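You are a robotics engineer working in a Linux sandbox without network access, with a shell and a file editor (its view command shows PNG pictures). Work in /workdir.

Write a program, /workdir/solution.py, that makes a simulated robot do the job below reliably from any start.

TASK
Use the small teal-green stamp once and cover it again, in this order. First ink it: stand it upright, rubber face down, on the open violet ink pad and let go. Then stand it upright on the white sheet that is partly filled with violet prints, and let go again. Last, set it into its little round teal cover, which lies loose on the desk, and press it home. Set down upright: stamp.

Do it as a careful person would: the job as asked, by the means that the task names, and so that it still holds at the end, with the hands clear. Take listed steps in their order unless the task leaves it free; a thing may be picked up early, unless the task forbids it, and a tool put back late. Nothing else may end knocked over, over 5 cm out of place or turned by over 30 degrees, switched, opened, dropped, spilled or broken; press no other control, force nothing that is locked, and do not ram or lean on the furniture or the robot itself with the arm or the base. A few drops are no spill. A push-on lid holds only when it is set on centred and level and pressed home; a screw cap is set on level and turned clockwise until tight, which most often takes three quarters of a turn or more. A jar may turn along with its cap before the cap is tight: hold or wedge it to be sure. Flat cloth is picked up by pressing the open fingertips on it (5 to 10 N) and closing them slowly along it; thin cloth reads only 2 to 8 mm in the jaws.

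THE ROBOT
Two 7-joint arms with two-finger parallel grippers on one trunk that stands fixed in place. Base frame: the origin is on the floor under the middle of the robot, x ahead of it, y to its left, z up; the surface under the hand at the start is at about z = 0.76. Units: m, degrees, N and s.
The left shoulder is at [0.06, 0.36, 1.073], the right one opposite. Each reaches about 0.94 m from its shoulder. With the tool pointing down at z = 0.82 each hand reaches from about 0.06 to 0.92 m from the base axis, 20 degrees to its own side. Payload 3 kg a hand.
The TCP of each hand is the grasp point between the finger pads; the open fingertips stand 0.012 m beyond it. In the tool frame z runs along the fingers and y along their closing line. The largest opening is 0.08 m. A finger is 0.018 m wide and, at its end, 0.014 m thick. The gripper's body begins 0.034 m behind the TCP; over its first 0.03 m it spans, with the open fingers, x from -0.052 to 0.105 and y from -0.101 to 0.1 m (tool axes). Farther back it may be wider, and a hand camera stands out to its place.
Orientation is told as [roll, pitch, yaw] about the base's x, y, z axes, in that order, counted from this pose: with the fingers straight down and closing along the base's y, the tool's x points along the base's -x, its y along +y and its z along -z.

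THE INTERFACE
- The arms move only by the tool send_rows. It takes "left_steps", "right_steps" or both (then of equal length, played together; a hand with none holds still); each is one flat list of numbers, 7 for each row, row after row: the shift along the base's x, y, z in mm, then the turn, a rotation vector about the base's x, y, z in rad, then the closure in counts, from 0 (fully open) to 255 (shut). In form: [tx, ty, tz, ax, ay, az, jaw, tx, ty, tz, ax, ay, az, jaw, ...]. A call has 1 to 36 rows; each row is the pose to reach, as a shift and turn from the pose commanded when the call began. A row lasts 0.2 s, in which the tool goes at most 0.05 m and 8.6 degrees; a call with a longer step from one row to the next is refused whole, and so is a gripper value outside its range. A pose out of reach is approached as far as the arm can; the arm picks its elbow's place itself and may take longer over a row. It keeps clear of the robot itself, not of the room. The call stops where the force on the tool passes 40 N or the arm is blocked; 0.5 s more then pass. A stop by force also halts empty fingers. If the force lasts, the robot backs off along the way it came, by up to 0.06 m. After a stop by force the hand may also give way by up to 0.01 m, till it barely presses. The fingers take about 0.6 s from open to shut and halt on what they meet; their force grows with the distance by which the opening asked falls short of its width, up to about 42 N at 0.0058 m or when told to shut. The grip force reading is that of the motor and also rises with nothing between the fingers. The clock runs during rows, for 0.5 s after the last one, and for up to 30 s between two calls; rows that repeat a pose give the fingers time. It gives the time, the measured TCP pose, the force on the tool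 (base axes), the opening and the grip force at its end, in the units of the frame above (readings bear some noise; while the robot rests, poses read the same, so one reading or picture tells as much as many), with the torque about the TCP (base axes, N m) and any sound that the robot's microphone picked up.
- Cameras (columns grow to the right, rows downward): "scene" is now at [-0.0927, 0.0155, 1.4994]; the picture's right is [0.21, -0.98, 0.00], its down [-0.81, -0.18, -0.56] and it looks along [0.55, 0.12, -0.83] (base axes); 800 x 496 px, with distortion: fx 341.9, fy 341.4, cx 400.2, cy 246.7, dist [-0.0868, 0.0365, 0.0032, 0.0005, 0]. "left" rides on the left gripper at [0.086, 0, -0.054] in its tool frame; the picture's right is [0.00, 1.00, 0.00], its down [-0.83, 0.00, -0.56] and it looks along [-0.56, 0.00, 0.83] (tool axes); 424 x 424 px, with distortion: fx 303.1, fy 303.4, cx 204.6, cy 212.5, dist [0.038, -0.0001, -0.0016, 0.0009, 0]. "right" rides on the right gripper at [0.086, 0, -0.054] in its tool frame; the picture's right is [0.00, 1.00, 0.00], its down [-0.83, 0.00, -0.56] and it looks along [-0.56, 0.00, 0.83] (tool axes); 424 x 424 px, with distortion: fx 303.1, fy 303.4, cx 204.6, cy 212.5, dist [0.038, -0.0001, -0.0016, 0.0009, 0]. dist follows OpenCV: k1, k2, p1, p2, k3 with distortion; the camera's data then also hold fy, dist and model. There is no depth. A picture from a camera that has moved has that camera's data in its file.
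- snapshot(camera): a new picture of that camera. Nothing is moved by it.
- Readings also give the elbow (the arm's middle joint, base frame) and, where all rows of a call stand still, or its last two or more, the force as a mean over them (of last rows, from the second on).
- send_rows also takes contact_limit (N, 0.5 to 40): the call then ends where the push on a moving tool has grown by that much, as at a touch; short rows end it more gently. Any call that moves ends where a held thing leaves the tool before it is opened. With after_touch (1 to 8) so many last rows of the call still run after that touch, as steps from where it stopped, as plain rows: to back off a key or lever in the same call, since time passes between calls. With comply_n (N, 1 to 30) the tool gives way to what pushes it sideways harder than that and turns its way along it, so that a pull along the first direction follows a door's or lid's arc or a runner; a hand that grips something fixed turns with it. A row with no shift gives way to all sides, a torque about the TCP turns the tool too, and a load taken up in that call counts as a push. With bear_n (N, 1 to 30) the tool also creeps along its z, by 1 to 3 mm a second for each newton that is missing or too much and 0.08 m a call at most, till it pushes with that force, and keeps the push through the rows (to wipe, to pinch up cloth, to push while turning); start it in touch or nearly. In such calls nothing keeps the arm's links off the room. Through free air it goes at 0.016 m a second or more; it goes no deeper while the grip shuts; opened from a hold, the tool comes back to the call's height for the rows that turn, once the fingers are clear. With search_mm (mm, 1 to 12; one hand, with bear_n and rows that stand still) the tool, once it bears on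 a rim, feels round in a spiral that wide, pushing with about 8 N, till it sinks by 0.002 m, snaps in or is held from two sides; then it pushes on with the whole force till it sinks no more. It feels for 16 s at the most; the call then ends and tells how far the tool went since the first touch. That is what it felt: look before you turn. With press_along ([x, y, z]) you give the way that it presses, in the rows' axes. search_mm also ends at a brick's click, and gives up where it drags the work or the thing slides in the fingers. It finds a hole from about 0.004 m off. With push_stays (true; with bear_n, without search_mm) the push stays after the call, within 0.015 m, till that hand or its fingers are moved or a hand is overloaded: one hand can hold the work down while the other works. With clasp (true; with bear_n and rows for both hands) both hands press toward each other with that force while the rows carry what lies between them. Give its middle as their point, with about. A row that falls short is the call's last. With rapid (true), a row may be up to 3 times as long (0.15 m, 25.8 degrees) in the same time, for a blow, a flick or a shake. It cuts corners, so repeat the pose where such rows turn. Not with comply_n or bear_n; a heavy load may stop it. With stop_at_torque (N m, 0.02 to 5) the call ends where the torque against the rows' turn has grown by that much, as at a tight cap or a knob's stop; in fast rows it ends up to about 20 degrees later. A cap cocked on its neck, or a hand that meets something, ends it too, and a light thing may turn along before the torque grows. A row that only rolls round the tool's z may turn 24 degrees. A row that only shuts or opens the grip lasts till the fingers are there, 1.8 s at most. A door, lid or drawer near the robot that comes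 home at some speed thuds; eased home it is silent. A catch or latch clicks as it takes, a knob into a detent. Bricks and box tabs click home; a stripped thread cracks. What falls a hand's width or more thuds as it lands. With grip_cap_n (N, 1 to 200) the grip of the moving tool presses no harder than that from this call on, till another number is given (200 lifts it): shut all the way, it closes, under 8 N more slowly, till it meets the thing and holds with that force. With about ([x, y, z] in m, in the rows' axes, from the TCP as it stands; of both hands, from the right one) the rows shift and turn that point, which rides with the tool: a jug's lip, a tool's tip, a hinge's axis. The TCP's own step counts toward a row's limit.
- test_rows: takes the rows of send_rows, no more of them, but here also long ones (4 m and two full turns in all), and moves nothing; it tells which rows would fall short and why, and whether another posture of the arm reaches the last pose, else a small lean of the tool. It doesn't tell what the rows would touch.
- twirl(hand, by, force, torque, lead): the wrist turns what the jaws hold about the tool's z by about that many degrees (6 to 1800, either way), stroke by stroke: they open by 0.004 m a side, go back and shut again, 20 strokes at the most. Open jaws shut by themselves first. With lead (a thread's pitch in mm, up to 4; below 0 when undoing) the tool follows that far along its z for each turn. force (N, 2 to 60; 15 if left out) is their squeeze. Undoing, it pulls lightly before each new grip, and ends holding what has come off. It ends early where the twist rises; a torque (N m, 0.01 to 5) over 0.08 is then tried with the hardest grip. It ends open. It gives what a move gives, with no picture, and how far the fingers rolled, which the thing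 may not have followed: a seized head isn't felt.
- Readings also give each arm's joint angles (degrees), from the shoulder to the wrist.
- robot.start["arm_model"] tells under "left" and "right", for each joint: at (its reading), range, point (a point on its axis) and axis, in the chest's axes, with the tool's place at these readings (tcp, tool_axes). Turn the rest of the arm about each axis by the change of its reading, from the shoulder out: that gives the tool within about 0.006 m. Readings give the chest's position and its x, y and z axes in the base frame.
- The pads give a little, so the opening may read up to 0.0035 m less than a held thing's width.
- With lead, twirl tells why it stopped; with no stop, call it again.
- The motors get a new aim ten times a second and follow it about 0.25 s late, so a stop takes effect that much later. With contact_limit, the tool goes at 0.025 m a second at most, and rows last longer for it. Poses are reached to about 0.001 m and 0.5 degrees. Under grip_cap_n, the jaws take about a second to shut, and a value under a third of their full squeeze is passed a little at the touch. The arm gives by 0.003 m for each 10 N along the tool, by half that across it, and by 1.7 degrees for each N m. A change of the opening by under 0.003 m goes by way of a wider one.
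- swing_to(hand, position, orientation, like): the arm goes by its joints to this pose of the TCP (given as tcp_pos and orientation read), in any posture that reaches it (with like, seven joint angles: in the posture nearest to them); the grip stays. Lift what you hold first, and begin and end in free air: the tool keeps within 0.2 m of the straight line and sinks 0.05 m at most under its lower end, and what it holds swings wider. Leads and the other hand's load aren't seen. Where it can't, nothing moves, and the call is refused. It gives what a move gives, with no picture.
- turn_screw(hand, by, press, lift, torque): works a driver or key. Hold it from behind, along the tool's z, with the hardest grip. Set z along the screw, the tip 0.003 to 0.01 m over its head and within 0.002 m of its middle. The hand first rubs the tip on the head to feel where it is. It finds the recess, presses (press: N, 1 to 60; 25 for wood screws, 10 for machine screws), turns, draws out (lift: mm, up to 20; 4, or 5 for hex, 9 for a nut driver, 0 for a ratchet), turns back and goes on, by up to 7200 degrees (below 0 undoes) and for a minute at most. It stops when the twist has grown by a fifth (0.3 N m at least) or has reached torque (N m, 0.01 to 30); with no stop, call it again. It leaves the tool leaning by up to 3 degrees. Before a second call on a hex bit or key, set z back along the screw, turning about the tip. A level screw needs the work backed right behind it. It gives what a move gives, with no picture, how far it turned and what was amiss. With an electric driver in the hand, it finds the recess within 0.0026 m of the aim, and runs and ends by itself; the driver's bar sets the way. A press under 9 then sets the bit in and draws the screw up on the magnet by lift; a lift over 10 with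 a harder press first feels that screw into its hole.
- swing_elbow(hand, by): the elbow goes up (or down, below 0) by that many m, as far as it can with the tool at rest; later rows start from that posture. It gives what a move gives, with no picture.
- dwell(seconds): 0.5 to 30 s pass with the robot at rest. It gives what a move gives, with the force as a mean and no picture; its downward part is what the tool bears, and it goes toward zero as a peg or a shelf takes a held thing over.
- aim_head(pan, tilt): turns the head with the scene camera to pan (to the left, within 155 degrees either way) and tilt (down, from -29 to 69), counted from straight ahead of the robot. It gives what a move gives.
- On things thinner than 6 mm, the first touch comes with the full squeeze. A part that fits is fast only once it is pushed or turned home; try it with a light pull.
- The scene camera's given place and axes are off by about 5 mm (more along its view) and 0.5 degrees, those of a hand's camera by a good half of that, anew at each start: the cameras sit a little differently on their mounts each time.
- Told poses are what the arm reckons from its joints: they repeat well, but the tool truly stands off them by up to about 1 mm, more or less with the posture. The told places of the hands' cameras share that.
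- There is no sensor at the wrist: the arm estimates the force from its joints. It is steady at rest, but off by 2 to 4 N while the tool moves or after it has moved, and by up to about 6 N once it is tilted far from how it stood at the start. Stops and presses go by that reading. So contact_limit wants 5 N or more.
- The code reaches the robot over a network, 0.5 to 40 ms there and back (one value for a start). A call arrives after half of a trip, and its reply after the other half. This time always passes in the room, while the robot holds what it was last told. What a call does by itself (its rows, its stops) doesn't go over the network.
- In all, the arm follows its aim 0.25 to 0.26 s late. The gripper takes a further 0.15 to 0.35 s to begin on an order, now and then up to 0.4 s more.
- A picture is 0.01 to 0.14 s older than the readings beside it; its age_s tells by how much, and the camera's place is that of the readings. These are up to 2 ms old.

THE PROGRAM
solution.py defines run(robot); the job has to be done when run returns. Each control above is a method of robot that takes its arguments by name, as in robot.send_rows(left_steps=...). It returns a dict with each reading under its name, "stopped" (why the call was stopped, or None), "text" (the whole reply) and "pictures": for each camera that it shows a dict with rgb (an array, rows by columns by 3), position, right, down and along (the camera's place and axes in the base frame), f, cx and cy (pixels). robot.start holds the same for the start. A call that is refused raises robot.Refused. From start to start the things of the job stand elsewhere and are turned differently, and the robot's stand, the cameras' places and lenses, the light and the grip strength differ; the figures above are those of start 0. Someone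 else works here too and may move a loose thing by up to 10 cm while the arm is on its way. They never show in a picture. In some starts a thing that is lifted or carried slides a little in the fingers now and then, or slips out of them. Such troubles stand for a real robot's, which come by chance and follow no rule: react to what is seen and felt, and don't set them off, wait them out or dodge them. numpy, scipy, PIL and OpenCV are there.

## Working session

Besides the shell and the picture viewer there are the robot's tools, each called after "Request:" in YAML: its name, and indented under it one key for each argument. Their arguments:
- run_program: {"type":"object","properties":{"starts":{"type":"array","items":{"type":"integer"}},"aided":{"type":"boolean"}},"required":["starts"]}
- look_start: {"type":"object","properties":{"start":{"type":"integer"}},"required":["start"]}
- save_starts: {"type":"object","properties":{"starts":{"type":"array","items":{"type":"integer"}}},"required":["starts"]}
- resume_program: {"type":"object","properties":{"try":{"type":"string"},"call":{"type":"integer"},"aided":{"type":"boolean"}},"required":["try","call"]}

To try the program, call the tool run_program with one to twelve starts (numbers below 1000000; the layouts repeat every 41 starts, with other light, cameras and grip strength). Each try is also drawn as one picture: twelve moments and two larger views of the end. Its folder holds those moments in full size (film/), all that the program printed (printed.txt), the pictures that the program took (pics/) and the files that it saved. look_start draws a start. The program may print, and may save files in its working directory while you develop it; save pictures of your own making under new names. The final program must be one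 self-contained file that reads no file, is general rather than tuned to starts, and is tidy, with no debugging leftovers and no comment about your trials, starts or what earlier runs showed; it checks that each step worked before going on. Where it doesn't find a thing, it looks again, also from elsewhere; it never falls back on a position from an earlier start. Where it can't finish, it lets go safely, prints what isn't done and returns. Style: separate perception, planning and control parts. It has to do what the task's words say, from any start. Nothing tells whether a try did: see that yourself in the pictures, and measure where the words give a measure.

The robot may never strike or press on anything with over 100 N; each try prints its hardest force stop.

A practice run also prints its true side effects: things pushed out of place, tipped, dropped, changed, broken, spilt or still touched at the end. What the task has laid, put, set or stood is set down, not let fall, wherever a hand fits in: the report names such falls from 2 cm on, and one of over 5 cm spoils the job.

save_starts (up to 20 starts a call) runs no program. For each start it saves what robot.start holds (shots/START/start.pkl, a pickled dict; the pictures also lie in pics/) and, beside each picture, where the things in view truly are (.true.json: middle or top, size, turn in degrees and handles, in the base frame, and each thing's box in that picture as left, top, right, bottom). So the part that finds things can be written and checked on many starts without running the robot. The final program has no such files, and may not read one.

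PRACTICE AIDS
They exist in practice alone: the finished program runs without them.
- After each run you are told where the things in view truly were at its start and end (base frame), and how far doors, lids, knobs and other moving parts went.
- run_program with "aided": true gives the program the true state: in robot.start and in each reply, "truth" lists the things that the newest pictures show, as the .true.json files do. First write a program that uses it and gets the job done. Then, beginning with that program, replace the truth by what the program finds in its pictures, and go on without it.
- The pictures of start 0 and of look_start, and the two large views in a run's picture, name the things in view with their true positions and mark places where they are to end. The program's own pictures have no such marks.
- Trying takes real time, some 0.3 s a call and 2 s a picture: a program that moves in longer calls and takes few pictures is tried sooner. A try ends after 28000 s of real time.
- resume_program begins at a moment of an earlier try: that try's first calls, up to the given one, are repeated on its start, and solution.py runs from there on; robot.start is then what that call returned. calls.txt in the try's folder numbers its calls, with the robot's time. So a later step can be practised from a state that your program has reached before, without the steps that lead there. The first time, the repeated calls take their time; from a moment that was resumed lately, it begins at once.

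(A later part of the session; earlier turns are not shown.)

```bash
cd /workdir && cat src/35_fallen.py src/40_flat.py src/45_things.py src/50_arm.py
```

```text
# ----------------------------------------------------------------------------
# Perception: the stamp after a fall, when it may stand, lean or lie anyhow
# ----------------------------------------------------------------------------
SKIN = STAMP[STAMP[:, 0, 2] > 0.004][::-4, ::8].reshape(-1, 3)
CORE_HEIGHTS = np.arange(0.007, 0.036, 0.0025)
CORE_RADII = np.interp(CORE_HEIGHTS, *STAMP_PROFILE.T)


class TealRegion:
    """A teal patch in one view, with the ink-coloured parts round it that may belong to the stamp too."""

    def __init__(self, view, blob, place):
        self.distances = [ndimage.distance_transform_edt(~mask & view.clear) / view.scale(place)
                          for mask in (blob, blob | stained_mask(view))]
        border = np.argwhere(blob & grown(~blob, 1))[:, ::-1]
        self.rays = unit(view.rays(border[np.linspace(0, len(border) - 1, 60).astype(int)]))
        self.view = view

    def misses(self, stamp):
        """How far the stamp stands out of the patch, and the patch out of the stamp."""
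        pixels = self.view.project(stamp.foot + SKIN @ stamp.frame).T[::-1]
        off_teal, off_stains = (ndimage.map_coordinates(d, pixels, order=1, mode="nearest") for d in self.distances)
        core = stamp.foot + np.outer(CORE_HEIGHTS, stamp.axis) - self.view.position
        spilt = (np.linalg.norm(np.cross(self.rays[:, None], core), axis=-1) - CORE_RADII).min(1)
        return np.append(off_stains + 0.2 * off_teal * (SKIN[:, 2] > INKED_HEIGHT), np.maximum(spilt, 0))


def fit_regions(regions, middle, axis, may_lean=True):
    """The stamp near a given pose that best explains the regions, and its miss in mm, with leaning held against it."""
    guess = Piece(STAMP, middle, axis)

    def posed(x):
        return guess.placed(middle + 0.01 * x[:3], axis + may_lean * x[3:] @ guess.frame[:2])

    def misses(x):
        stamp = posed(x)
        return 1000 * np.concatenate([region.misses(stamp) for region in regions])

    fit = least_squares(misses, np.zeros(5), loss="soft_l1", xtol=3e-3, max_nfev=30)
    return posed(fit.x), np.abs(fit.fun).mean() + 0.03 * may_lean


def find_fallen_stamp(views, desk):
    """The stamp as the last view and two before it agree on it, or None."""
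    sightings = [(view, blob, place) for view in views for blob, place in teal_blobs(view, desk)]
    fits = []
    for middle in [place for view, _, place in sightings if view is views[-1]]:
        nearby = [sighting for sighting in sightings if apart(sighting[2], middle) < 0.03][-3:]
        if nearby[0][0] is not views[-1]:
            regions = [TealRegion(*sighting) for sighting in nearby]
            fits.append(fit_regions(regions, middle, UP, may_lean=False))
            upright = resting(fits[-1][0], level_under(fits[-1][0]))
            if any(fit_standing(region.view, upright).support < 0.85 for region in regions):
                fits += [fit_regions(regions, middle, axis) for axis in (UP, *heading(np.arange(0.0, 360.0, 60.0)))]
    fits = [(stamp, miss) for stamp, miss in fits if miss < 0.5 and -0.005 < stamp.level - DESK_Z < PAD_HEIGHT + 0.005]
    return min(fits, key=lambda fit: fit[1])[0] if fits else None


def level_under(stamp):
    """The height of what a roughly known stamp rests on: the desk, or else the pad or its lid."""
    return DESK_Z + PAD_HEIGHT * (stamp.level > DESK_Z + PAD_HEIGHT / 2)


def resting(stamp, level):
    return replace(stamp, foot=stamp.foot + (level - stamp.level) * UP)


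def lying(stamp, place, direction):
    """The stamp on its side, with its middle over a place and its top that way."""
    return resting(stamp.placed(place, heading(direction) + UP / np.tan(np.radians(LYING_TILT))), place[2])


def settled(stamp, cover):
    """A roughly known stamp, put exactly as it can rest, which may also be loose in the cover."""
    level = level_under(stamp)
    if not stamp.fallen:
        stamp = stamp.placed(stamp.middle, UP)
        level = DESK_Z + COVER_SEAT if apart(stamp.foot, cover.foot) < 0.005 else level
    elif abs(stamp.tilt - LYING_TILT) < 5:
        stamp = lying(stamp, stamp.middle, bearing(stamp.axis))
    return resting(stamp, level)
# ----------------------------------------------------------------------------
# Perception: the ink pad, the sheet and bare desk, by their colours and sizes
# ----------------------------------------------------------------------------
@dataclass(frozen=True)
class Rectangle:
    centre: np.ndarray
    turn: float
    size: tuple

    def depth(self, points):
        """How far inside the nearest edge the points lie."""
        offsets = points - self.centre
        return np.minimum(*(side / 2 - np.abs(offsets @ heading(self.turn + a)) for side, a in zip(self.size, (0, 90))))


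def fit_rectangle(evidence, patch, size):
    """The rectangle of a given size with the highest mean evidence, and that mean."""
    cells = Patch.around((0, 0), np.hypot(*size) / 2, patch.cell).places(0.0)
    best, best_mean = None, -np.inf
    for turn in np.arange(0.0, 180.0, 3.0):
        kernel = np.clip(0.5 + Rectangle(np.zeros(3), turn, size).depth(cells) / patch.cell, 0, 1).astype(np.float32)
        means = cv2.filter2D(evidence.astype(np.float32), -1, kernel / kernel.sum(), borderType=cv2.BORDER_CONSTANT)
        if means.max() > best_mean:
            best = Rectangle(patch.place(*np.unravel_index(means.argmax(), means.shape)), turn, size)
            best_mean = means.max()
    return best, best_mean


def vote(masks, seen):
    """1 where most of the views that see a cell say yes, -1 where they don't, 0 where none sees it."""
    yes, count = np.sum(np.logical_and(masks, seen), 0), np.sum(seen, 0)
    return np.where(count == 0, 0, np.where(2 * yes > count, 1, -1))


def find_pad(views, patch):
    maps, seen = zip(*(view.from_above(patch, DESK_Z + PAD_HEIGHT / 2) for view in views))
    evidence = vote([violet(rgb) for rgb in maps], seen)
    pad, mean = fit_rectangle(evidence, patch, PAD_SIZE)
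    inside = evidence[pad.depth(patch.places()) > 0.004]
    return pad if mean > 0.4 and (inside < 0).mean() < 0.1 else None


def find_clearings(views, desk, patch):
    """Places, a few centimetres apart, with bare wood all round."""
    maps, seen = zip(*(view.from_above(patch) for view in views))
    bare = closed(vote([wood_mask(*both) for both in zip(maps, seen)], seen) > 0, 1)
    roomy = (ndimage.distance_transform_edt(bare) * patch.cell > 0.035) & desk.holds(patch.places(), 0.06)
    step = round(0.025 / patch.cell)
    return patch.places()[::step, ::step][roomy[::step, ::step]]


def paper_and_ink(view, patch):
    """Maps of printed-on paper, of the violet ink on it, and of what the view sees."""
    rgb, seen = view.from_above(patch)
    bluer = tints(smooth(rgb, 0.7))[1]
    wider_than_a_print = disc(0.014 / patch.cell)
    ground = cv2.morphologyEx(np.where(seen, bluer, 1).astype(np.float32), cv2.MORPH_OPEN, wider_than_a_print)
    bright = cv2.morphologyEx(rgb[..., 1] * seen, cv2.MORPH_CLOSE, wider_than_a_print)
    ink = seen & (bluer - ground > 0.1) & (ground > 0.0) & (ground < 0.38) & (bright > 70) & (rgb[..., 1] < 0.9 * bright)
    printed = opened(closed(ink, 0.015 / patch.cell), 0.012 / patch.cell)
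    ink &= grown(printed, 0.025 / patch.cell)
    if ink.sum() * patch.cell ** 2 < 0.0003:
        return np.zeros_like(seen), np.zeros_like(seen), seen
    tint, level = np.median(ground[ink]), np.median(bright[ink])
    return seen & (bluer > tint - 0.09) & (ground < 0.42) & (bright > 0.5 * level), ink, seen


def find_sheet(views, patch):
    """The middle of the prints on the sheet, and the blank spot nearest to the sheet's centre; or None."""
    papers, inks, seen = zip(*(paper_and_ink(view, patch) for view in views))
    seen = [shown & ink.any() for shown, ink in zip(seen, inks)]
    ink = np.any(inks, 0)
    sheet, mean = fit_rectangle(vote(papers, seen) + 0.5 * ink, patch, SHEET_SIZE)
    places = patch.places()
    ink &= sheet.depth(places) > 0
    if mean < 0.7 or ink.sum() * patch.cell ** 2 < 0.002:
        return None
    blank = np.minimum(ndimage.distance_transform_edt(~closed(ink, 0.035 / patch.cell)) * patch.cell, 0.018)
    worth = 10 * blank - np.linalg.norm(places - sheet.centre, axis=-1) - (sheet.depth(places) < 0.04)
    return places[ink].mean(0), places[np.unravel_index(worth.argmax(), worth.shape)]


def on_sheet(view, point):
    """Whether a view shows the printed sheet all round a point."""
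    patch = Patch.around(point, 0.12, 0.002)
    paper, _, seen = paper_and_ink(view, patch)
    around = seen & (apart(patch.places(), point) < 0.03)
    return around.sum() * patch.cell ** 2 > 0.0005 and paper[around].mean() > 0.9


# ----------------------------------------------------------------------------
# Perception: the things of the job, as last seen
# Each has a place (None while it is lost) and finds itself anew in views.
# ----------------------------------------------------------------------------
class Thing:
    name = ""
    place = None

    def find(self, views, desk):
        """Updates the place from some views; False if they don't show the thing."""
        raise NotImplementedError

    def bears(self, stamp):
        """Whether the stamp stands where it is meant to stand on this thing."""
        return not stamp.fallen and apart(stamp.foot, self.place) < 0.015 and abs(stamp.foot[2] - self.place[2]) < 0.004


class TealThing(Thing):
    shape = None
    piece = None

    def find(self, views, desk):
        piece = (self.piece and follow_piece(views[-1], self.piece)) or find_piece(views, desk, self.shape)
        self.piece = piece or self.piece
        return piece is not None


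class Stamp(TealThing):
    name = "the teal stamp"
    shape = STAMP

    @property
    def place(self):
        return self.piece and self.piece.foot


class Cover(TealThing):
    name = "the teal cover"
    shape = COVER

    @property
    def place(self):
        return self.piece and self.piece.foot + COVER_FLOOR * UP

    def is_exposed(self, view):
        """Whether a view would show a fair part of it, if it is still in its place."""
        inside = self.piece.silhouette(view)
        return view.clear[inside].sum() > 0.3 * inside.sum()

    def hidden_in(self, view):
        return view.without([self.piece.middle + 1.15 * (self.piece.surface - self.piece.middle)])


class LostStamp(Stamp):
    """The stamp while nothing is known of its pose. It takes two views to find it."""

    def __init__(self, cover):
        self.cover = cover

    def find(self, views, desk):
        stamp = find_fallen_stamp([self.cover.hidden_in(view) for view in views], desk)
        self.piece = stamp and settled(stamp, self.cover.piece)
        return stamp is not None


class Pad(Thing):
    name = "the violet ink pad"

    def find(self, views, desk):
        pad = find_pad(views, Patch.covering(desk.corners(SURVEY_WIDTH), 0.002))
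        if pad:
            self.place = pad.centre + PAD_HEIGHT * UP
        return pad is not None


class Sheet(Thing):
    name = "the printed sheet"
    prints = None

    def find(self, views, desk):
        if self.place is not None and on_sheet(views[-1], self.place):
            return True
        found = find_sheet(views, Patch.covering(desk.corners(SURVEY_WIDTH), 0.003))
        if found:
            self.prints, self.place = found
        return found is not None


# ----------------------------------------------------------------------------
# Planning: the arm's kinematics and shape
# A pose is [x, y, z, yaw, pitch, roll] of the TCP. The yaw counts whole turns, and a
# positive pitch raises the camera's side of the hand.
# ----------------------------------------------------------------------------
TOOL_DOWN = np.diag([-1.0, 1.0, -1.0])
CAMERA_IN_TOOL = np.array([0.086, 0.0, -0.054])
CAMERA_LEAN = 34.0
LEAST_ELBOW_BEND = 22.0
FULL_OPENING = 0.08
GRASP_OPENING = 0.05


def tool_axes(pose):
    pose = np.asarray(pose, float)
    turn = Rotation.from_euler("ZYX", pose[..., 3:].reshape(-1, 3), degrees=True).as_matrix()
    return turn.reshape(pose.shape[:-1] + (3, 3)) @ TOOL_DOWN


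def make_poses(position, yaw, pitch=0.0, roll=0.0):
    position = np.asarray(position, float)
    return np.stack(np.broadcast_arrays(*np.moveaxis(position, -1, 0), yaw, pitch, roll), -1).astype(float)


def shifted(pose, by):
    return pose + make_poses(by, 0.0)


def box_corners(xs, ys, zs):
    return np.array([(x, y, z) for x in xs for y in ys for z in zs])


def finger_solids(opening, slack=0.0):
    """Convex pieces that enclose the fingers, in the tool frame."""
    solids = []
    for side in (-1, 1):
        inner = opening / 2 - 0.001
        tip = box_corners((-0.010, 0.010), side * (inner + np.array([0, 0.017])), (-0.009, 0.013))
        root = box_corners((-0.012, 0.012), side * (inner + np.array([0.012, 0.030])), (-0.036,))
        knee = box_corners((-0.010, 0.010), side * (inner + np.array([0.004, 0.021])), (-0.008,))
        solids += [tip, np.vstack([root, knee])]
    return [corners + slack * np.sign(corners - corners.mean(0)) for corners in solids]


def with_radius(centres, radius):
    return np.column_stack([centres, np.full(len(centres), radius)])


# Balls (x, y, z, radius) in the tool frame: palm, the box on its back, camera, flange and its plug.
HAND_BALLS = np.vstack([
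    with_radius(box_corners((-0.022, 0.0, 0.022), np.linspace(-0.098, 0.098, 9), (-0.038,)), 0.004),
    with_radius(box_corners((-0.012, 0.012), (-0.085, 0.085), (-0.085,)), 0.021),
    with_radius(box_corners((-0.051,), (-0.017, 0.0, 0.017), (-0.043, -0.08)), 0.002),
    with_radius(box_corners((0.093,), (0.0,), (-0.059,)), 0.021),
    with_radius(box_corners((-0.015, 0.015), (-0.075, 0.075), (-0.12,)), 0.025),
    with_radius(box_corners((0.0,), (0.0,), (-0.125, -0.155, -0.19, -0.22, -0.25)), 0.05)])
# Balls (back from the wrist, toward the trunk, radius) and (along the elbow's axis, radius).
FOREARM_BALLS = np.array([(0, -0.005, 0.052), (0, 0.04, 0.055), (0, 0.085, 0.05), (0.07, 0.09, 0.042),
                          (0.14, 0.06, 0.048), (0.2, 0.02, 0.06), (0.28, 0, 0.06), (0.36, 0, 0.064)])
ELBOW_BALLS = np.array([(-0.06, 0.062), (0.06, 0.062)])


def finger_balls(opening):
    return np.vstack([with_radius(box_corners((0.0,), np.array([-1, 1]) * (opening / 2 + out), (z,)), 0.011)
                      for out, z in ((0.007, 0.003), (0.018, -0.022))])


def cross_matrix(v):
    return np.cross(np.eye(3), v)


class Arm:
    """Kinematics of one arm for many postures at once (rows of joint angles in rad)."""

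    def __init__(self, model, chest_position, chest_axes):
        chest = np.array(chest_axes, float).T
        self.zero = np.radians(model["at"])
        self.limits = np.radians(model["range"])
        self.limits[3, 0] = np.radians(LEAST_ELBOW_BEND)
        self.points = np.array(model["point"]) @ chest.T + chest_position
        self.axes = unit(np.array(model["axis"]) @ chest.T)
        self.tcp = chest @ model["tcp"] + chest_position
        self.tool = Rotation.from_matrix(chest @ np.array(model["tool_axes"]).T).as_matrix()
        self.shoulder = self.points[0]
        self.side = np.sign(self.shoulder[1])
        self.forearm_sign = np.sign(self.axes[4] @ (self.points[4] - self.points[3]))
        self.flange_depth = (self.tcp - self.points[5]) @ self.tool[:, 2]
        flange = self.tcp - self.flange_depth * self.tool[:, 2]
        self.span = np.linalg.norm(np.diff([*self.points[[1, 3, 5]], flange], axis=0), axis=1).sum()
        self.crosses = [(cross_matrix(axis), cross_matrix(axis) @ cross_matrix(axis)) for axis in self.axes]

    def forward(self, q):
        """TCP, tool axes, and a point on each joint's axis with that axis."""
        turn, shift = np.tile(np.eye(3), (len(q), 1, 1)), np.zeros((len(q), 3))
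        points, axes = [], []
        for point, axis, (once, twice), angle in zip(self.points, self.axes, self.crosses, (q - self.zero).T):
            points.append(turn @ point + shift)
            axes.append(turn @ axis)
            angle = angle[:, None, None]
            turn = turn @ (np.eye(3) + np.sin(angle) * once + (1 - np.cos(angle)) * twice)
            shift = points[-1] - turn @ point
        return turn @ self.tcp + shift, turn @ self.tool, np.stack(points, 1), np.stack(axes, 1)

    def follow(self, q, poses, steps):
        """The nearest postures that give the poses, as the robot picks them, with their frames and misses."""
        wanted = tool_axes(poses)
        for step in range(steps + 1):
            frames = tcp, tool, points, axes = self.forward(q)
            twist = 0.5 * np.cross(tool, wanted, axis=1).sum(2)
            miss = np.hstack([poses[:, :3] - tcp, twist])
            if step == steps:
                return q, frames, np.linalg.norm(miss[:, :3], axis=1) + 0.1 * np.linalg.norm(twist, axis=1)
            jacobian = np.concatenate([np.cross(axes, tcp[:, None] - points), axes], 2)
            normal = jacobian.transpose(0, 2, 1) @ jacobian + 2e-5 * np.eye(6)
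            change = (jacobian @ np.linalg.solve(normal, miss[..., None]))[..., 0]
            q = np.clip(q + np.clip(change, -0.4, 0.4), *self.limits.T)

    def may_reach(self, poses):
        """False for poses that are plainly too far away."""
        flange = poses[:, :3] - self.flange_depth * tool_axes(poses)[:, :, 2]
        return np.linalg.norm(flange - self.shoulder, axis=1) < self.span

    def slack(self, q):
        """How many degrees each posture is from the nearest end of a joint's range."""
        return np.degrees(np.minimum(q - self.limits[:, 0], self.limits[:, 1] - q).min(1))

    def balls(self, frames, tip_balls):
        """Centres and radii of balls that enclose the arm; those of tip_balls come first."""
        tcp, tool, points, axes = frames
        own = np.vstack([tip_balls, HAND_BALLS])
        back, inward = -self.forearm_sign * axes[:, None, 4], -self.side * axes[:, None, 5]
        centres = [tcp[:, None] + own[:, :3] @ tool.transpose(0, 2, 1),
                   points[:, None, 4] + FOREARM_BALLS[:, :1] * back + FOREARM_BALLS[:, 1:2] * inward,
                   points[:, None, 3] + ELBOW_BALLS[:, :1] * axes[:, None, 3]]
        return np.concatenate(centres, 1), np.concatenate([own[:, -1], FOREARM_BALLS[:, -1], ELBOW_BALLS[:, -1]])
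```

```bash
cd /workdir && cat src/60_plan.py
```

```text
# ----------------------------------------------------------------------------
# Planning: clear paths
# A path is an array of poses, joined by straight lines.
# ----------------------------------------------------------------------------
LOW_THINGS = 0.013          # anything flat may lie anywhere on the desk, up to this height
WALL_DOUBT = 0.012
AMPLE_MARGIN = 0.04
UNREACHED = -9.0
CRUISE_HEIGHT = 0.10
HOVER = 0.055
GRASP_HEIGHT = 0.030
CARRY_HEIGHTS = (0.028, 0.062)      # the stamp clears the low things even when it has slid down in the fingers
YAWS = np.arange(-270.0, 271.0, 15.0)
GRASP_PITCHES = (0.0, 18.0, -18.0, -25.0, 32.0, 44.0)
RIGHTING_GRASPS = ((180.0, -22.0, 58.0), (0.0, 41.0, -36.0))      # facing, and the pitches that the desk allows
RELAYING_PITCHES = (0.0, 18.0, -18.0, 32.0, 41.0)
TURNING_LIFTS = (0.02, 0.047)
EASY_REACH = 0.55


class Obstacles:
    """The desk with its walls, and a map of the heights of the tall things on it."""

    def __init__(self, desk, patch=None, heights=None):
        self.desk = desk
        self.patch = patch or Patch.covering(desk.corners(SURVEY_WIDTH), 0.004)
        self.heights = np.zeros((self.patch.rows, self.patch.cols)) if heights is None else heights
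        if self.heights.any():
            cells, nearest = ndimage.distance_transform_edt(self.heights == 0, return_indices=True)
            self.distance, self.top = cells * self.patch.cell, DESK_Z + self.heights[tuple(nearest)]
        else:
            self.distance, self.top = np.ones_like(self.heights), self.heights

    def changed(self, place, radius, height):
        """The same with another height inside a circle."""
        inside = apart(self.patch.places(), place) < radius
        return Obstacles(self.desk, self.patch, np.where(inside, height, self.heights))

    def to_tall_things(self, points):
        row, col = (np.clip(np.round(i).astype(int), 0, n - 1)
                    for i, n in zip(self.patch.index(points), self.heights.shape))
        return np.hypot(self.distance[row, col], np.maximum(points[..., 2] - self.top[row, col], 0))

    def hazard(self, paths):
        """How much of each path runs where a dropped stamp may leave the desk or end up hard to get at."""
        points = np.linspace(paths[:, :-1, :3], paths[:, 1:, :3], 12) * [1, 1, 0]
        rooms = np.array([(self.desk.local(points)[0] - self.desk.near) / 0.12, self.desk.room(points) / 0.12,
                          self.to_tall_things(points) / 0.08])
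        return ((np.maximum(1 - rooms, 0) ** 2).sum(0).mean(0) * apart(paths[:, :-1], paths[:, 1:])).sum(1)

    def margin(self, centres, radii, tips):
        """Free room around sets of balls. The first few, the tips, may come down to the desk."""
        walls = self.desk.room(centres) - radii - WALL_DOUBT
        things = 2.5 * (self.to_tall_things(centres) - radii)
        floor = 3.0 * (centres[..., 2] - radii - DESK_Z - LOW_THINGS)[:, tips:]
        return np.minimum(np.minimum(walls, things).min(1), floor.min(1))


def leg_lengths(paths):
    """How long each straight piece takes, in full-speed rows."""
    legs = np.diff(paths, axis=-2)
    return np.maximum(np.linalg.norm(legs[..., :3], axis=-1) / 0.04, np.linalg.norm(legs[..., 3:], axis=-1) / 8.0)


def as_paths(*poses):
    return np.stack(np.broadcast_arrays(*poses), -2)


def placed(poses, position):
    return np.concatenate([np.broadcast_to(position, poses[..., :3].shape), poses[..., 3:]], -1)


def raised(poses, z):
    return shifted(poses, np.maximum(z - poses[..., 2:3], 0) * UP)


def risk(margin):
    return np.where(margin > 0, 60 * (1 - np.minimum(margin / AMPLE_MARGIN, 1)) ** 2, np.inf)


@dataclass(frozen=True)
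class Hold:
    """How to take the stamp."""
    approach: np.ndarray        # path that ends over the grasp
    grasp: np.ndarray
    opening: float
    joints: np.ndarray          # the arm's posture at the grasp
    cost: float


@dataclass(frozen=True)
class Carry:
    """How to take the stamp and move it."""
    hold: Hold
    transfer: np.ndarray        # path of the lifted stamp
    goal: np.ndarray            # where its foot is to be
    cost: float


def cheapest(carries):
    return min(filter(None, carries), key=lambda carry: carry.cost, default=None)


class Planner:
    """Chooses paths for one arm, as it stands, by following them with a model of the arm."""

    def __init__(self, arm, joints, pose, opening, obstacles):
        self.arm, self.joints, self.pose, self.obstacles = arm, joints, pose, obstacles
        self.fingers = finger_balls(opening)

    def margins(self, q, frames, tips, obstacles):
        room = obstacles.margin(*self.arm.balls(frames, tips), len(tips))
        return np.minimum(room, AMPLE_MARGIN * (self.arm.slack(q) - 1) / 12)

    def trace(self, q, paths, tips, obstacles):
        """The postures at the ends of paths, and the margins on the way and at the ends.

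        A path that begins in a tight spot is judged by how much tighter it gets.
        """
        q = np.broadcast_to(q, (len(paths), 7)).copy()
        last = self.margins(q, self.arm.forward(q), tips, obstacles)
        credit, least = np.maximum(0.004 - last, 0), np.full(len(q), AMPLE_MARGIN)
        live = np.ones(len(q), bool)
        for begin, end, length in zip(paths[:, :-1].swapaxes(0, 1), paths[:, 1:].swapaxes(0, 1), leg_lengths(paths).T):
            count = np.ceil(1.4 * length)
            for step in range(1, int(count.max(initial=0)) + 1):
                on = np.flatnonzero(live & (step <= count))
                if len(on):
                    poses = begin[on] + (step / count[on])[:, None] * (end - begin)[on]
                    q[on], frames, miss = self.arm.follow(q[on], poses, 6 if step == 1 else 2)
                    live[on] = miss < 0.002
                    last[on] = self.margins(q[on], frames, tips, obstacles)
                    least[on] = np.minimum(least[on], last[on] + credit[on])
        return q, np.where(live, least, UNREACHED), np.where(live, last, UNREACHED)

    def is_clear(self, *poses):
        return self.trace(self.joints, as_paths(self.pose, *poses)[None], self.fingers, self.obstacles)[1][0] > 0

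    def ways(self, goals):
        """Paths to the goals: straight over the top, then with the turn made early, late or at roomy places."""
        desk = self.obstacles.desk
        start = np.broadcast_to(self.pose, goals.shape)
        first, last = raised(start, DESK_Z + CRUISE_HEIGHT), raised(goals, DESK_Z + CRUISE_HEIGHT)
        ahead, left = desk.local(self.pose[:3])
        aside = min(left, desk.wall - 0.3)
        beside, inner, behind, outer = (desk.place(a, b, max(first[0, 2], DESK_Z + height)) for a, b, height in (
            (ahead, aside, 0.2), (desk.near + 0.1, aside, 0.2),
            (desk.near - 0.20, left, 0.34), (desk.near - 0.16, aside, 0.34)))
        middles = [(first, last), (placed(goals, first[:, :3]), last), (first, placed(start, last[:, :3])),
                   (placed(start, beside), placed(goals, beside)), (placed(start, inner), placed(goals, inner)),
                   (placed(goals, inner), last), (placed(start, inner), last),
                   (placed(start, behind), placed(start, outer))]
        return np.array([as_paths(start, first, *middle, last, goals) for middle in middles])

    def reach(self, goals):
        """For each goal the best path, the posture at its end and its cost."""
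        ways = self.ways(goals)
        length = leg_lengths(ways).sum(-1)
        q, cost = np.zeros(length.shape + (7,)), np.full(length.shape, np.inf)
        q[0], least, last = self.trace(self.joints, ways[0], self.fingers, self.obstacles)
        cost[0] = length[0] + risk(least)
        hopeful = length + np.where(last == UNREACHED, 0, risk(last)) < cost[0] - 2
        hopeful[0] = False
        hopeful &= self.arm.may_reach(goals)
        q[hopeful], least, _ = self.trace(self.joints, ways[hopeful], self.fingers, self.obstacles)
        cost[hopeful] = length[hopeful] + risk(least)
        best = np.argmin(cost, 0), np.arange(len(goals))
        return ways[best], q[best], cost[best]

    def route(self, goals, dislike=0.0):
        """The path to the best of some goals, or None."""
        paths, _, cost = self.reach(goals)
        cost = cost + dislike
        return paths[np.argmin(cost)] if np.isfinite(cost).any() else None

    def route_to_view(self, point, distance, lean=10.0, turn=0.0):
        """A path to a pose whose camera sees the point from that distance, or None.

        It looks about lean degrees off the vertical, and turn degrees off the way from the shoulder.
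        """
        yaw = bearing(point - self.arm.shoulder) + turn
        leans, offs = (a.ravel() for a in np.meshgrid(lean + np.arange(0, 37, 12), np.arange(-105, 106, 15)))
        turns = make_poses(np.zeros(3), yaw + offs, CAMERA_LEAN - leans)
        along = np.array([-np.sin(np.radians(CAMERA_LEAN)), 0, np.cos(np.radians(CAMERA_LEAN))])
        goals = shifted(turns, point - tool_axes(turns) @ (CAMERA_IN_TOOL + distance * along))
        return self.route(goals, 0.6 * (leans - lean) + 0.3 * np.abs(offs))

    def route_to_rest(self, outward):
        """A path to a high pose in front of the shoulder, as nearly that far to the arm's own side as it can be."""
        offs = np.arange(0.0, 0.36, 0.07)
        places = self.arm.shoulder + [0.36, 0, 0.03] + np.outer(self.arm.side * (outward - offs), [0, 1, 0])
        return self.route(make_poses(places, 0.0), 150 * offs)

    def stances(self, grasps, opening, around):
        """Approach paths, postures and costs of some poses that hold the stamp."""
        hovers = shifted(grasps, HOVER * UP)
        paths, q, cost = self.reach(hovers)
        on = np.isfinite(cost)
        q[on], least, _ = self.trace(q[on], as_paths(hovers, grasps)[on], finger_balls(opening), around)
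        cost[on] += risk(least)
        return paths, q, cost

    def transfers(self, q, grasps, ends, around):
        """For each pair of grasp and end pose the best way between them, and its cost.

        The stamp stays low and over open desk where it can, so that little comes of a slip.
        """
        sideways = np.cross(UP, unit(ends[0, :3] - grasps[0, :3] + 1e-6))
        detours = np.array([(share, turned, aside) for share in (0.3, 0.7) for turned in (share, 0.0, 1.0)
                            for aside in (0.0, -0.05, 0.05, -0.1, 0.1, -0.16, 0.16)])
        pair = np.repeat(np.arange(len(grasps)), len(detours))
        share, turned, aside = np.tile(detours, (len(grasps), 1)).T[..., None]
        first, change = grasps[pair], (ends - grasps)[pair]
        middles = placed(first + turned * change, (first + share * change)[:, :3] + aside * sideways)
        tips = np.vstack([finger_balls(0.02), stamp_balls(Piece(STAMP, grasps[0, :3] - GRASP_HEIGHT * UP, UP), grasps[0])])
        for height in CARRY_HEIGHTS:
            lifted = raised(as_paths(grasps[pair], middles, ends[pair]), DESK_Z + height + GRASP_HEIGHT)
            paths = np.concatenate([grasps[pair, None], lifted, ends[pair, None]], 1)
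            _, least, _ = self.trace(q[pair], paths, tips, around)
            cost = leg_lengths(paths).sum(1) + risk(least) + 250 * around.hazard(lifted)
            if np.isfinite(cost).any():
                break
        best = np.argmin(cost.reshape(len(grasps), -1), 1) + len(detours) * np.arange(len(grasps))
        return lifted[best], cost[best] + 1000 * (height - CARRY_HEIGHTS[0])

    def carrying(self, foot, goal, pitch, around):
        """The best way to bring the stamp from foot to goal with the hand at a given pitch, or None."""
        grasps, ends = (make_poses(place + GRASP_HEIGHT * UP, YAWS, pitch) for place in (foot, goal))
        approaches, q, pick_cost = self.stances(grasps, GRASP_OPENING, around)
        if np.isinf(pick_cost).all():
            return None
        ways, _, place_cost = self.stances(ends, GRASP_OPENING, around)
        if np.isinf(place_cost).all():
            return None
        place_cost = place_cost - leg_lengths(ways).sum(1)
        guess = pick_cost[:, None] + place_cost + np.abs(YAWS[:, None] - YAWS) / 8.0
        picks, places = np.unravel_index(np.argsort(guess, None)[:min(12, np.isfinite(guess).sum())], guess.shape)
        transfers, costs = self.transfers(q[picks], grasps[picks], ends[places], around)
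        return cheapest(Carry(Hold(approaches[i], grasps[i], GRASP_OPENING, q[i], pick_cost[i]), transfer, goal,
                              pick_cost[i] + cost + place_cost[j] + abs(pitch))
                        for i, j, transfer, cost in zip(picks, places, transfers, costs) if cost < np.inf)

    def carry(self, foot, goal, around):
        """The best way to bring the stamp from foot to goal, or None. Around leaves the stamp out."""
        best = None
        for pitch in GRASP_PITCHES:
            if best and best.cost - sum(leg_lengths(p).sum() for p in (best.hold.approach, best.transfer)) < abs(pitch):
                break
            best = cheapest([best, self.carrying(foot, goal, pitch, around)])
        return best

    def holds(self, stamp, facing, pitches, around):
        """The ways to take the fallen stamp with the hand's yaw that far from its axis."""
        grasps, opening = fallen_grasps(stamp, facing, pitches)
        return [Hold(approach, grasp, opening, q, cost)
                for grasp, approach, q, cost in zip(grasps, *self.stances(grasps, opening, around)) if cost < np.inf]

    def turning(self, stamp, hold, tip, swings, spots, around):
        """The best way to tip the fallen stamp up, swing it round and put it down on one of some spots, or None."""
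        grasp, held = hold.grasp, in_tool(stamp, hold.grasp)
        forward = heading(grasp[3]) @ heading(bearing(stamp.axis))
        turns = make_poses(np.zeros(3), grasp[3] + swings, grasp[4] - forward * tip)
        turns = np.array([resting_pose(pose, held, np.zeros(3)) for pose in turns])
        turn, spot, late = (a.ravel() for a in np.indices((len(turns), len(spots), 2)))
        ends = shifted(turns[turn], spots[spot])
        middles = np.where(late[:, None], ends * [1, 1, 1, 1, 0, 0] + grasp * [0, 0, 0, 0, 1, 1], (grasp + ends) / 2)
        tips = np.vstack([finger_balls(hold.opening), stamp_balls(stamp, grasp)])
        topples = spots[spot] + 0.06 * heading(bearing(stamp.axis) + swings[turn])
        drawbacks = 40 * ~around.desk.holds(topples, 0.02) + 100 * apart(spots[spot], stamp.middle)
        for lift in TURNING_LIFTS:
            lifted = shifted(as_paths(grasp, middles, ends), lift * UP)
            paths = as_paths(grasp, *lifted.swapaxes(0, 1), ends)
            _, least, _ = self.trace(hold.joints, paths, tips, around)
            cost = leg_lengths(paths).sum(1) + risk(least) + drawbacks + 2000 * lift
            if np.isfinite(cost).any():
                best = np.argmin(cost)
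                return Carry(hold, lifted[best], spots[spot[best]], hold.cost + cost[best])
        return None

    def righting(self, stamp, spots, around):
        """The best way to turn the fallen stamp up so far that it settles on its face, or None."""
        ways, swings = [], np.arange(-180.0, 181.0, 15.0)
        for facing, pitch, utmost in RIGHTING_GRASPS:
            tip = min(stamp.tilt, abs(utmost - pitch))
            if stamp.tilt - tip < SELF_RIGHTING:
                ways += [self.turning(stamp, hold, tip, swings, spots, around)
                         for hold in self.holds(stamp, facing, [pitch], around)]
        return cheapest(ways)

    def relaying(self, stamp, spots, around):
        """A way to lay the fallen stamp flat with its top toward the shoulder, where it can be righted; or None."""
        tip = stamp.tilt - LYING_TILT
        holds = [hold for facing in range(0, 360, 30 if abs(tip) < 25 else 180)
                 for hold in self.holds(stamp, facing, RELAYING_PITCHES, around)]
        holds.sort(key=lambda hold: hold.cost + abs(hold.grasp[4]) + 1000 * hold.opening)
        for spot in spots:
            inward = bearing(self.arm.shoulder - spot)
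            laid = lying(stamp, spot, inward)
            alike = apart(laid.middle, stamp.middle) < 0.02 and laid.axis @ stamp.axis > 0.96
            if holds and not alike and self.righting(laid, spot[None], around):
                swings = inward - bearing(stamp.axis) + np.array([-360.0, 0.0, 360.0])
                places = np.array([[*laid.foot[:2], spot[2]]])
                best = cheapest(self.turning(stamp, hold, tip, swings, places, around) for hold in holds[:8])
                if best:
                    return best
        return None

    def rescue(self, stamp, clearings, around):
        """The best next move for the fallen stamp, where it lies or on a clearing near by; or None."""
        room = np.minimum(around.desk.room(clearings) / 2, around.to_tall_things(clearings))
        drawbacks = (apart(clearings, stamp.middle) + 3 * np.abs(apart(clearings, self.arm.shoulder) - EASY_REACH)
                     - 5 * np.minimum(room, 0.12))
        spots = np.vstack([righting_spot(stamp), clearings[np.argsort(drawbacks)[:18:3]]])
        return self.righting(stamp, spots, around) or self.relaying(stamp, spots, around)

    def onward(self, goal):
        """The path that takes the lifted stamp to over a goal, or None."""
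        turns = shifted(self.pose, goal + GRASP_HEIGHT * UP - self.pose[:3])
        for turn in (0.0, 30.0, 60.0, 100.0, 150.0):
            ends = turns + make_poses(np.zeros(3), np.unique([-turn, turn]))
            paths, cost = self.transfers(np.tile(self.joints, (len(ends), 1)), np.tile(self.pose, (len(ends), 1)),
                                         ends, self.obstacles)
            if np.isfinite(cost).any():
                return paths[np.argmin(cost)]
        return None


def stamp_balls(stamp, grasp):
    held = in_tool(stamp, grasp)
    return with_radius(held.foot + np.outer([0.008, 0.022], held.axis), 0.013)


def in_tool(piece, pose):
    return piece.moved(tool_axes(pose).T, -pose[:3] @ tool_axes(pose))


def in_base(piece, pose):
    return piece.moved(tool_axes(pose), pose[:3])


def fallen_grasps(stamp, facing, pitches):
    """Poses that grip the fallen stamp across its neck, or else about its middle, and the opening that they need."""
    point, clearance = (stamp.middle, 0.006) if facing % 180 else (stamp.foot + GRASP_HEIGHT * stamp.axis, 0.008)
    yaws = (bearing(stamp.axis) + facing) % 360 - np.array([[360.0], [0.0]])
    poses = make_poses(point, yaws, np.array(pitches)).reshape(-1, 6)
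    tools = tool_axes(poses)
    poses = shifted(poses, tools[..., 2] / tools[:, 2:, 2] * clearance * np.sin(np.radians(stamp.tilt)))
    x, y, z = np.moveaxis((stamp.surface.reshape(-1, 3) - poses[:, None, :3]) @ tools, -1, 0)
    return poses, 2 * np.abs(y[(np.abs(x) < 0.012) & (z < 0.014)]).max() + 0.011


def righting_spot(stamp):
    """A flat place for the fallen stamp to stand: where it lies, or downhill from what it is propped on."""
    if abs(stamp.tilt - LYING_TILT) < 1:
        return np.append(stamp.middle[:2], stamp.level)
    downhill = heading(bearing(stamp.axis)) * (-1 if 45 < stamp.tilt < LYING_TILT else 1)
    return np.append(stamp.middle[:2], stamp.level) + 0.04 * downhill


def resting_pose(pose, held, place):
    """The pose, turned like a given one, that has the held stamp all but down, with its foot over a place."""
    stamp = in_base(held, pose)
    return shifted(pose, place + 0.002 * UP - np.append(stamp.foot[:2], stamp.level))


def upright_pose(pose, held, foot):
    """The pose nearest to a given one that has the held stamp upright with its foot at a point."""
    axis = tool_axes(pose) @ held.axis
    about = np.cross(axis, UP)
    tool = Rotation.from_rotvec(unit(about + 1e-12) * np.arccos(np.clip(axis[2], -1, 1))).as_matrix() @ tool_axes(pose)
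    yaw, pitch, roll = Rotation.from_matrix(tool @ TOOL_DOWN).as_euler("ZYX", degrees=True)
    return make_poses(foot - tool @ held.foot, yaw + 360 * round((pose[3] - yaw) / 360), pitch, roll)


def peeking_pose(pose):
    """A pose close by from which the camera sees, past the held stamp, what lies under this one."""
    return shifted(pose, (0.006 + 0.0007 * max(pose[4], 0)) * heading(pose[3]))
```

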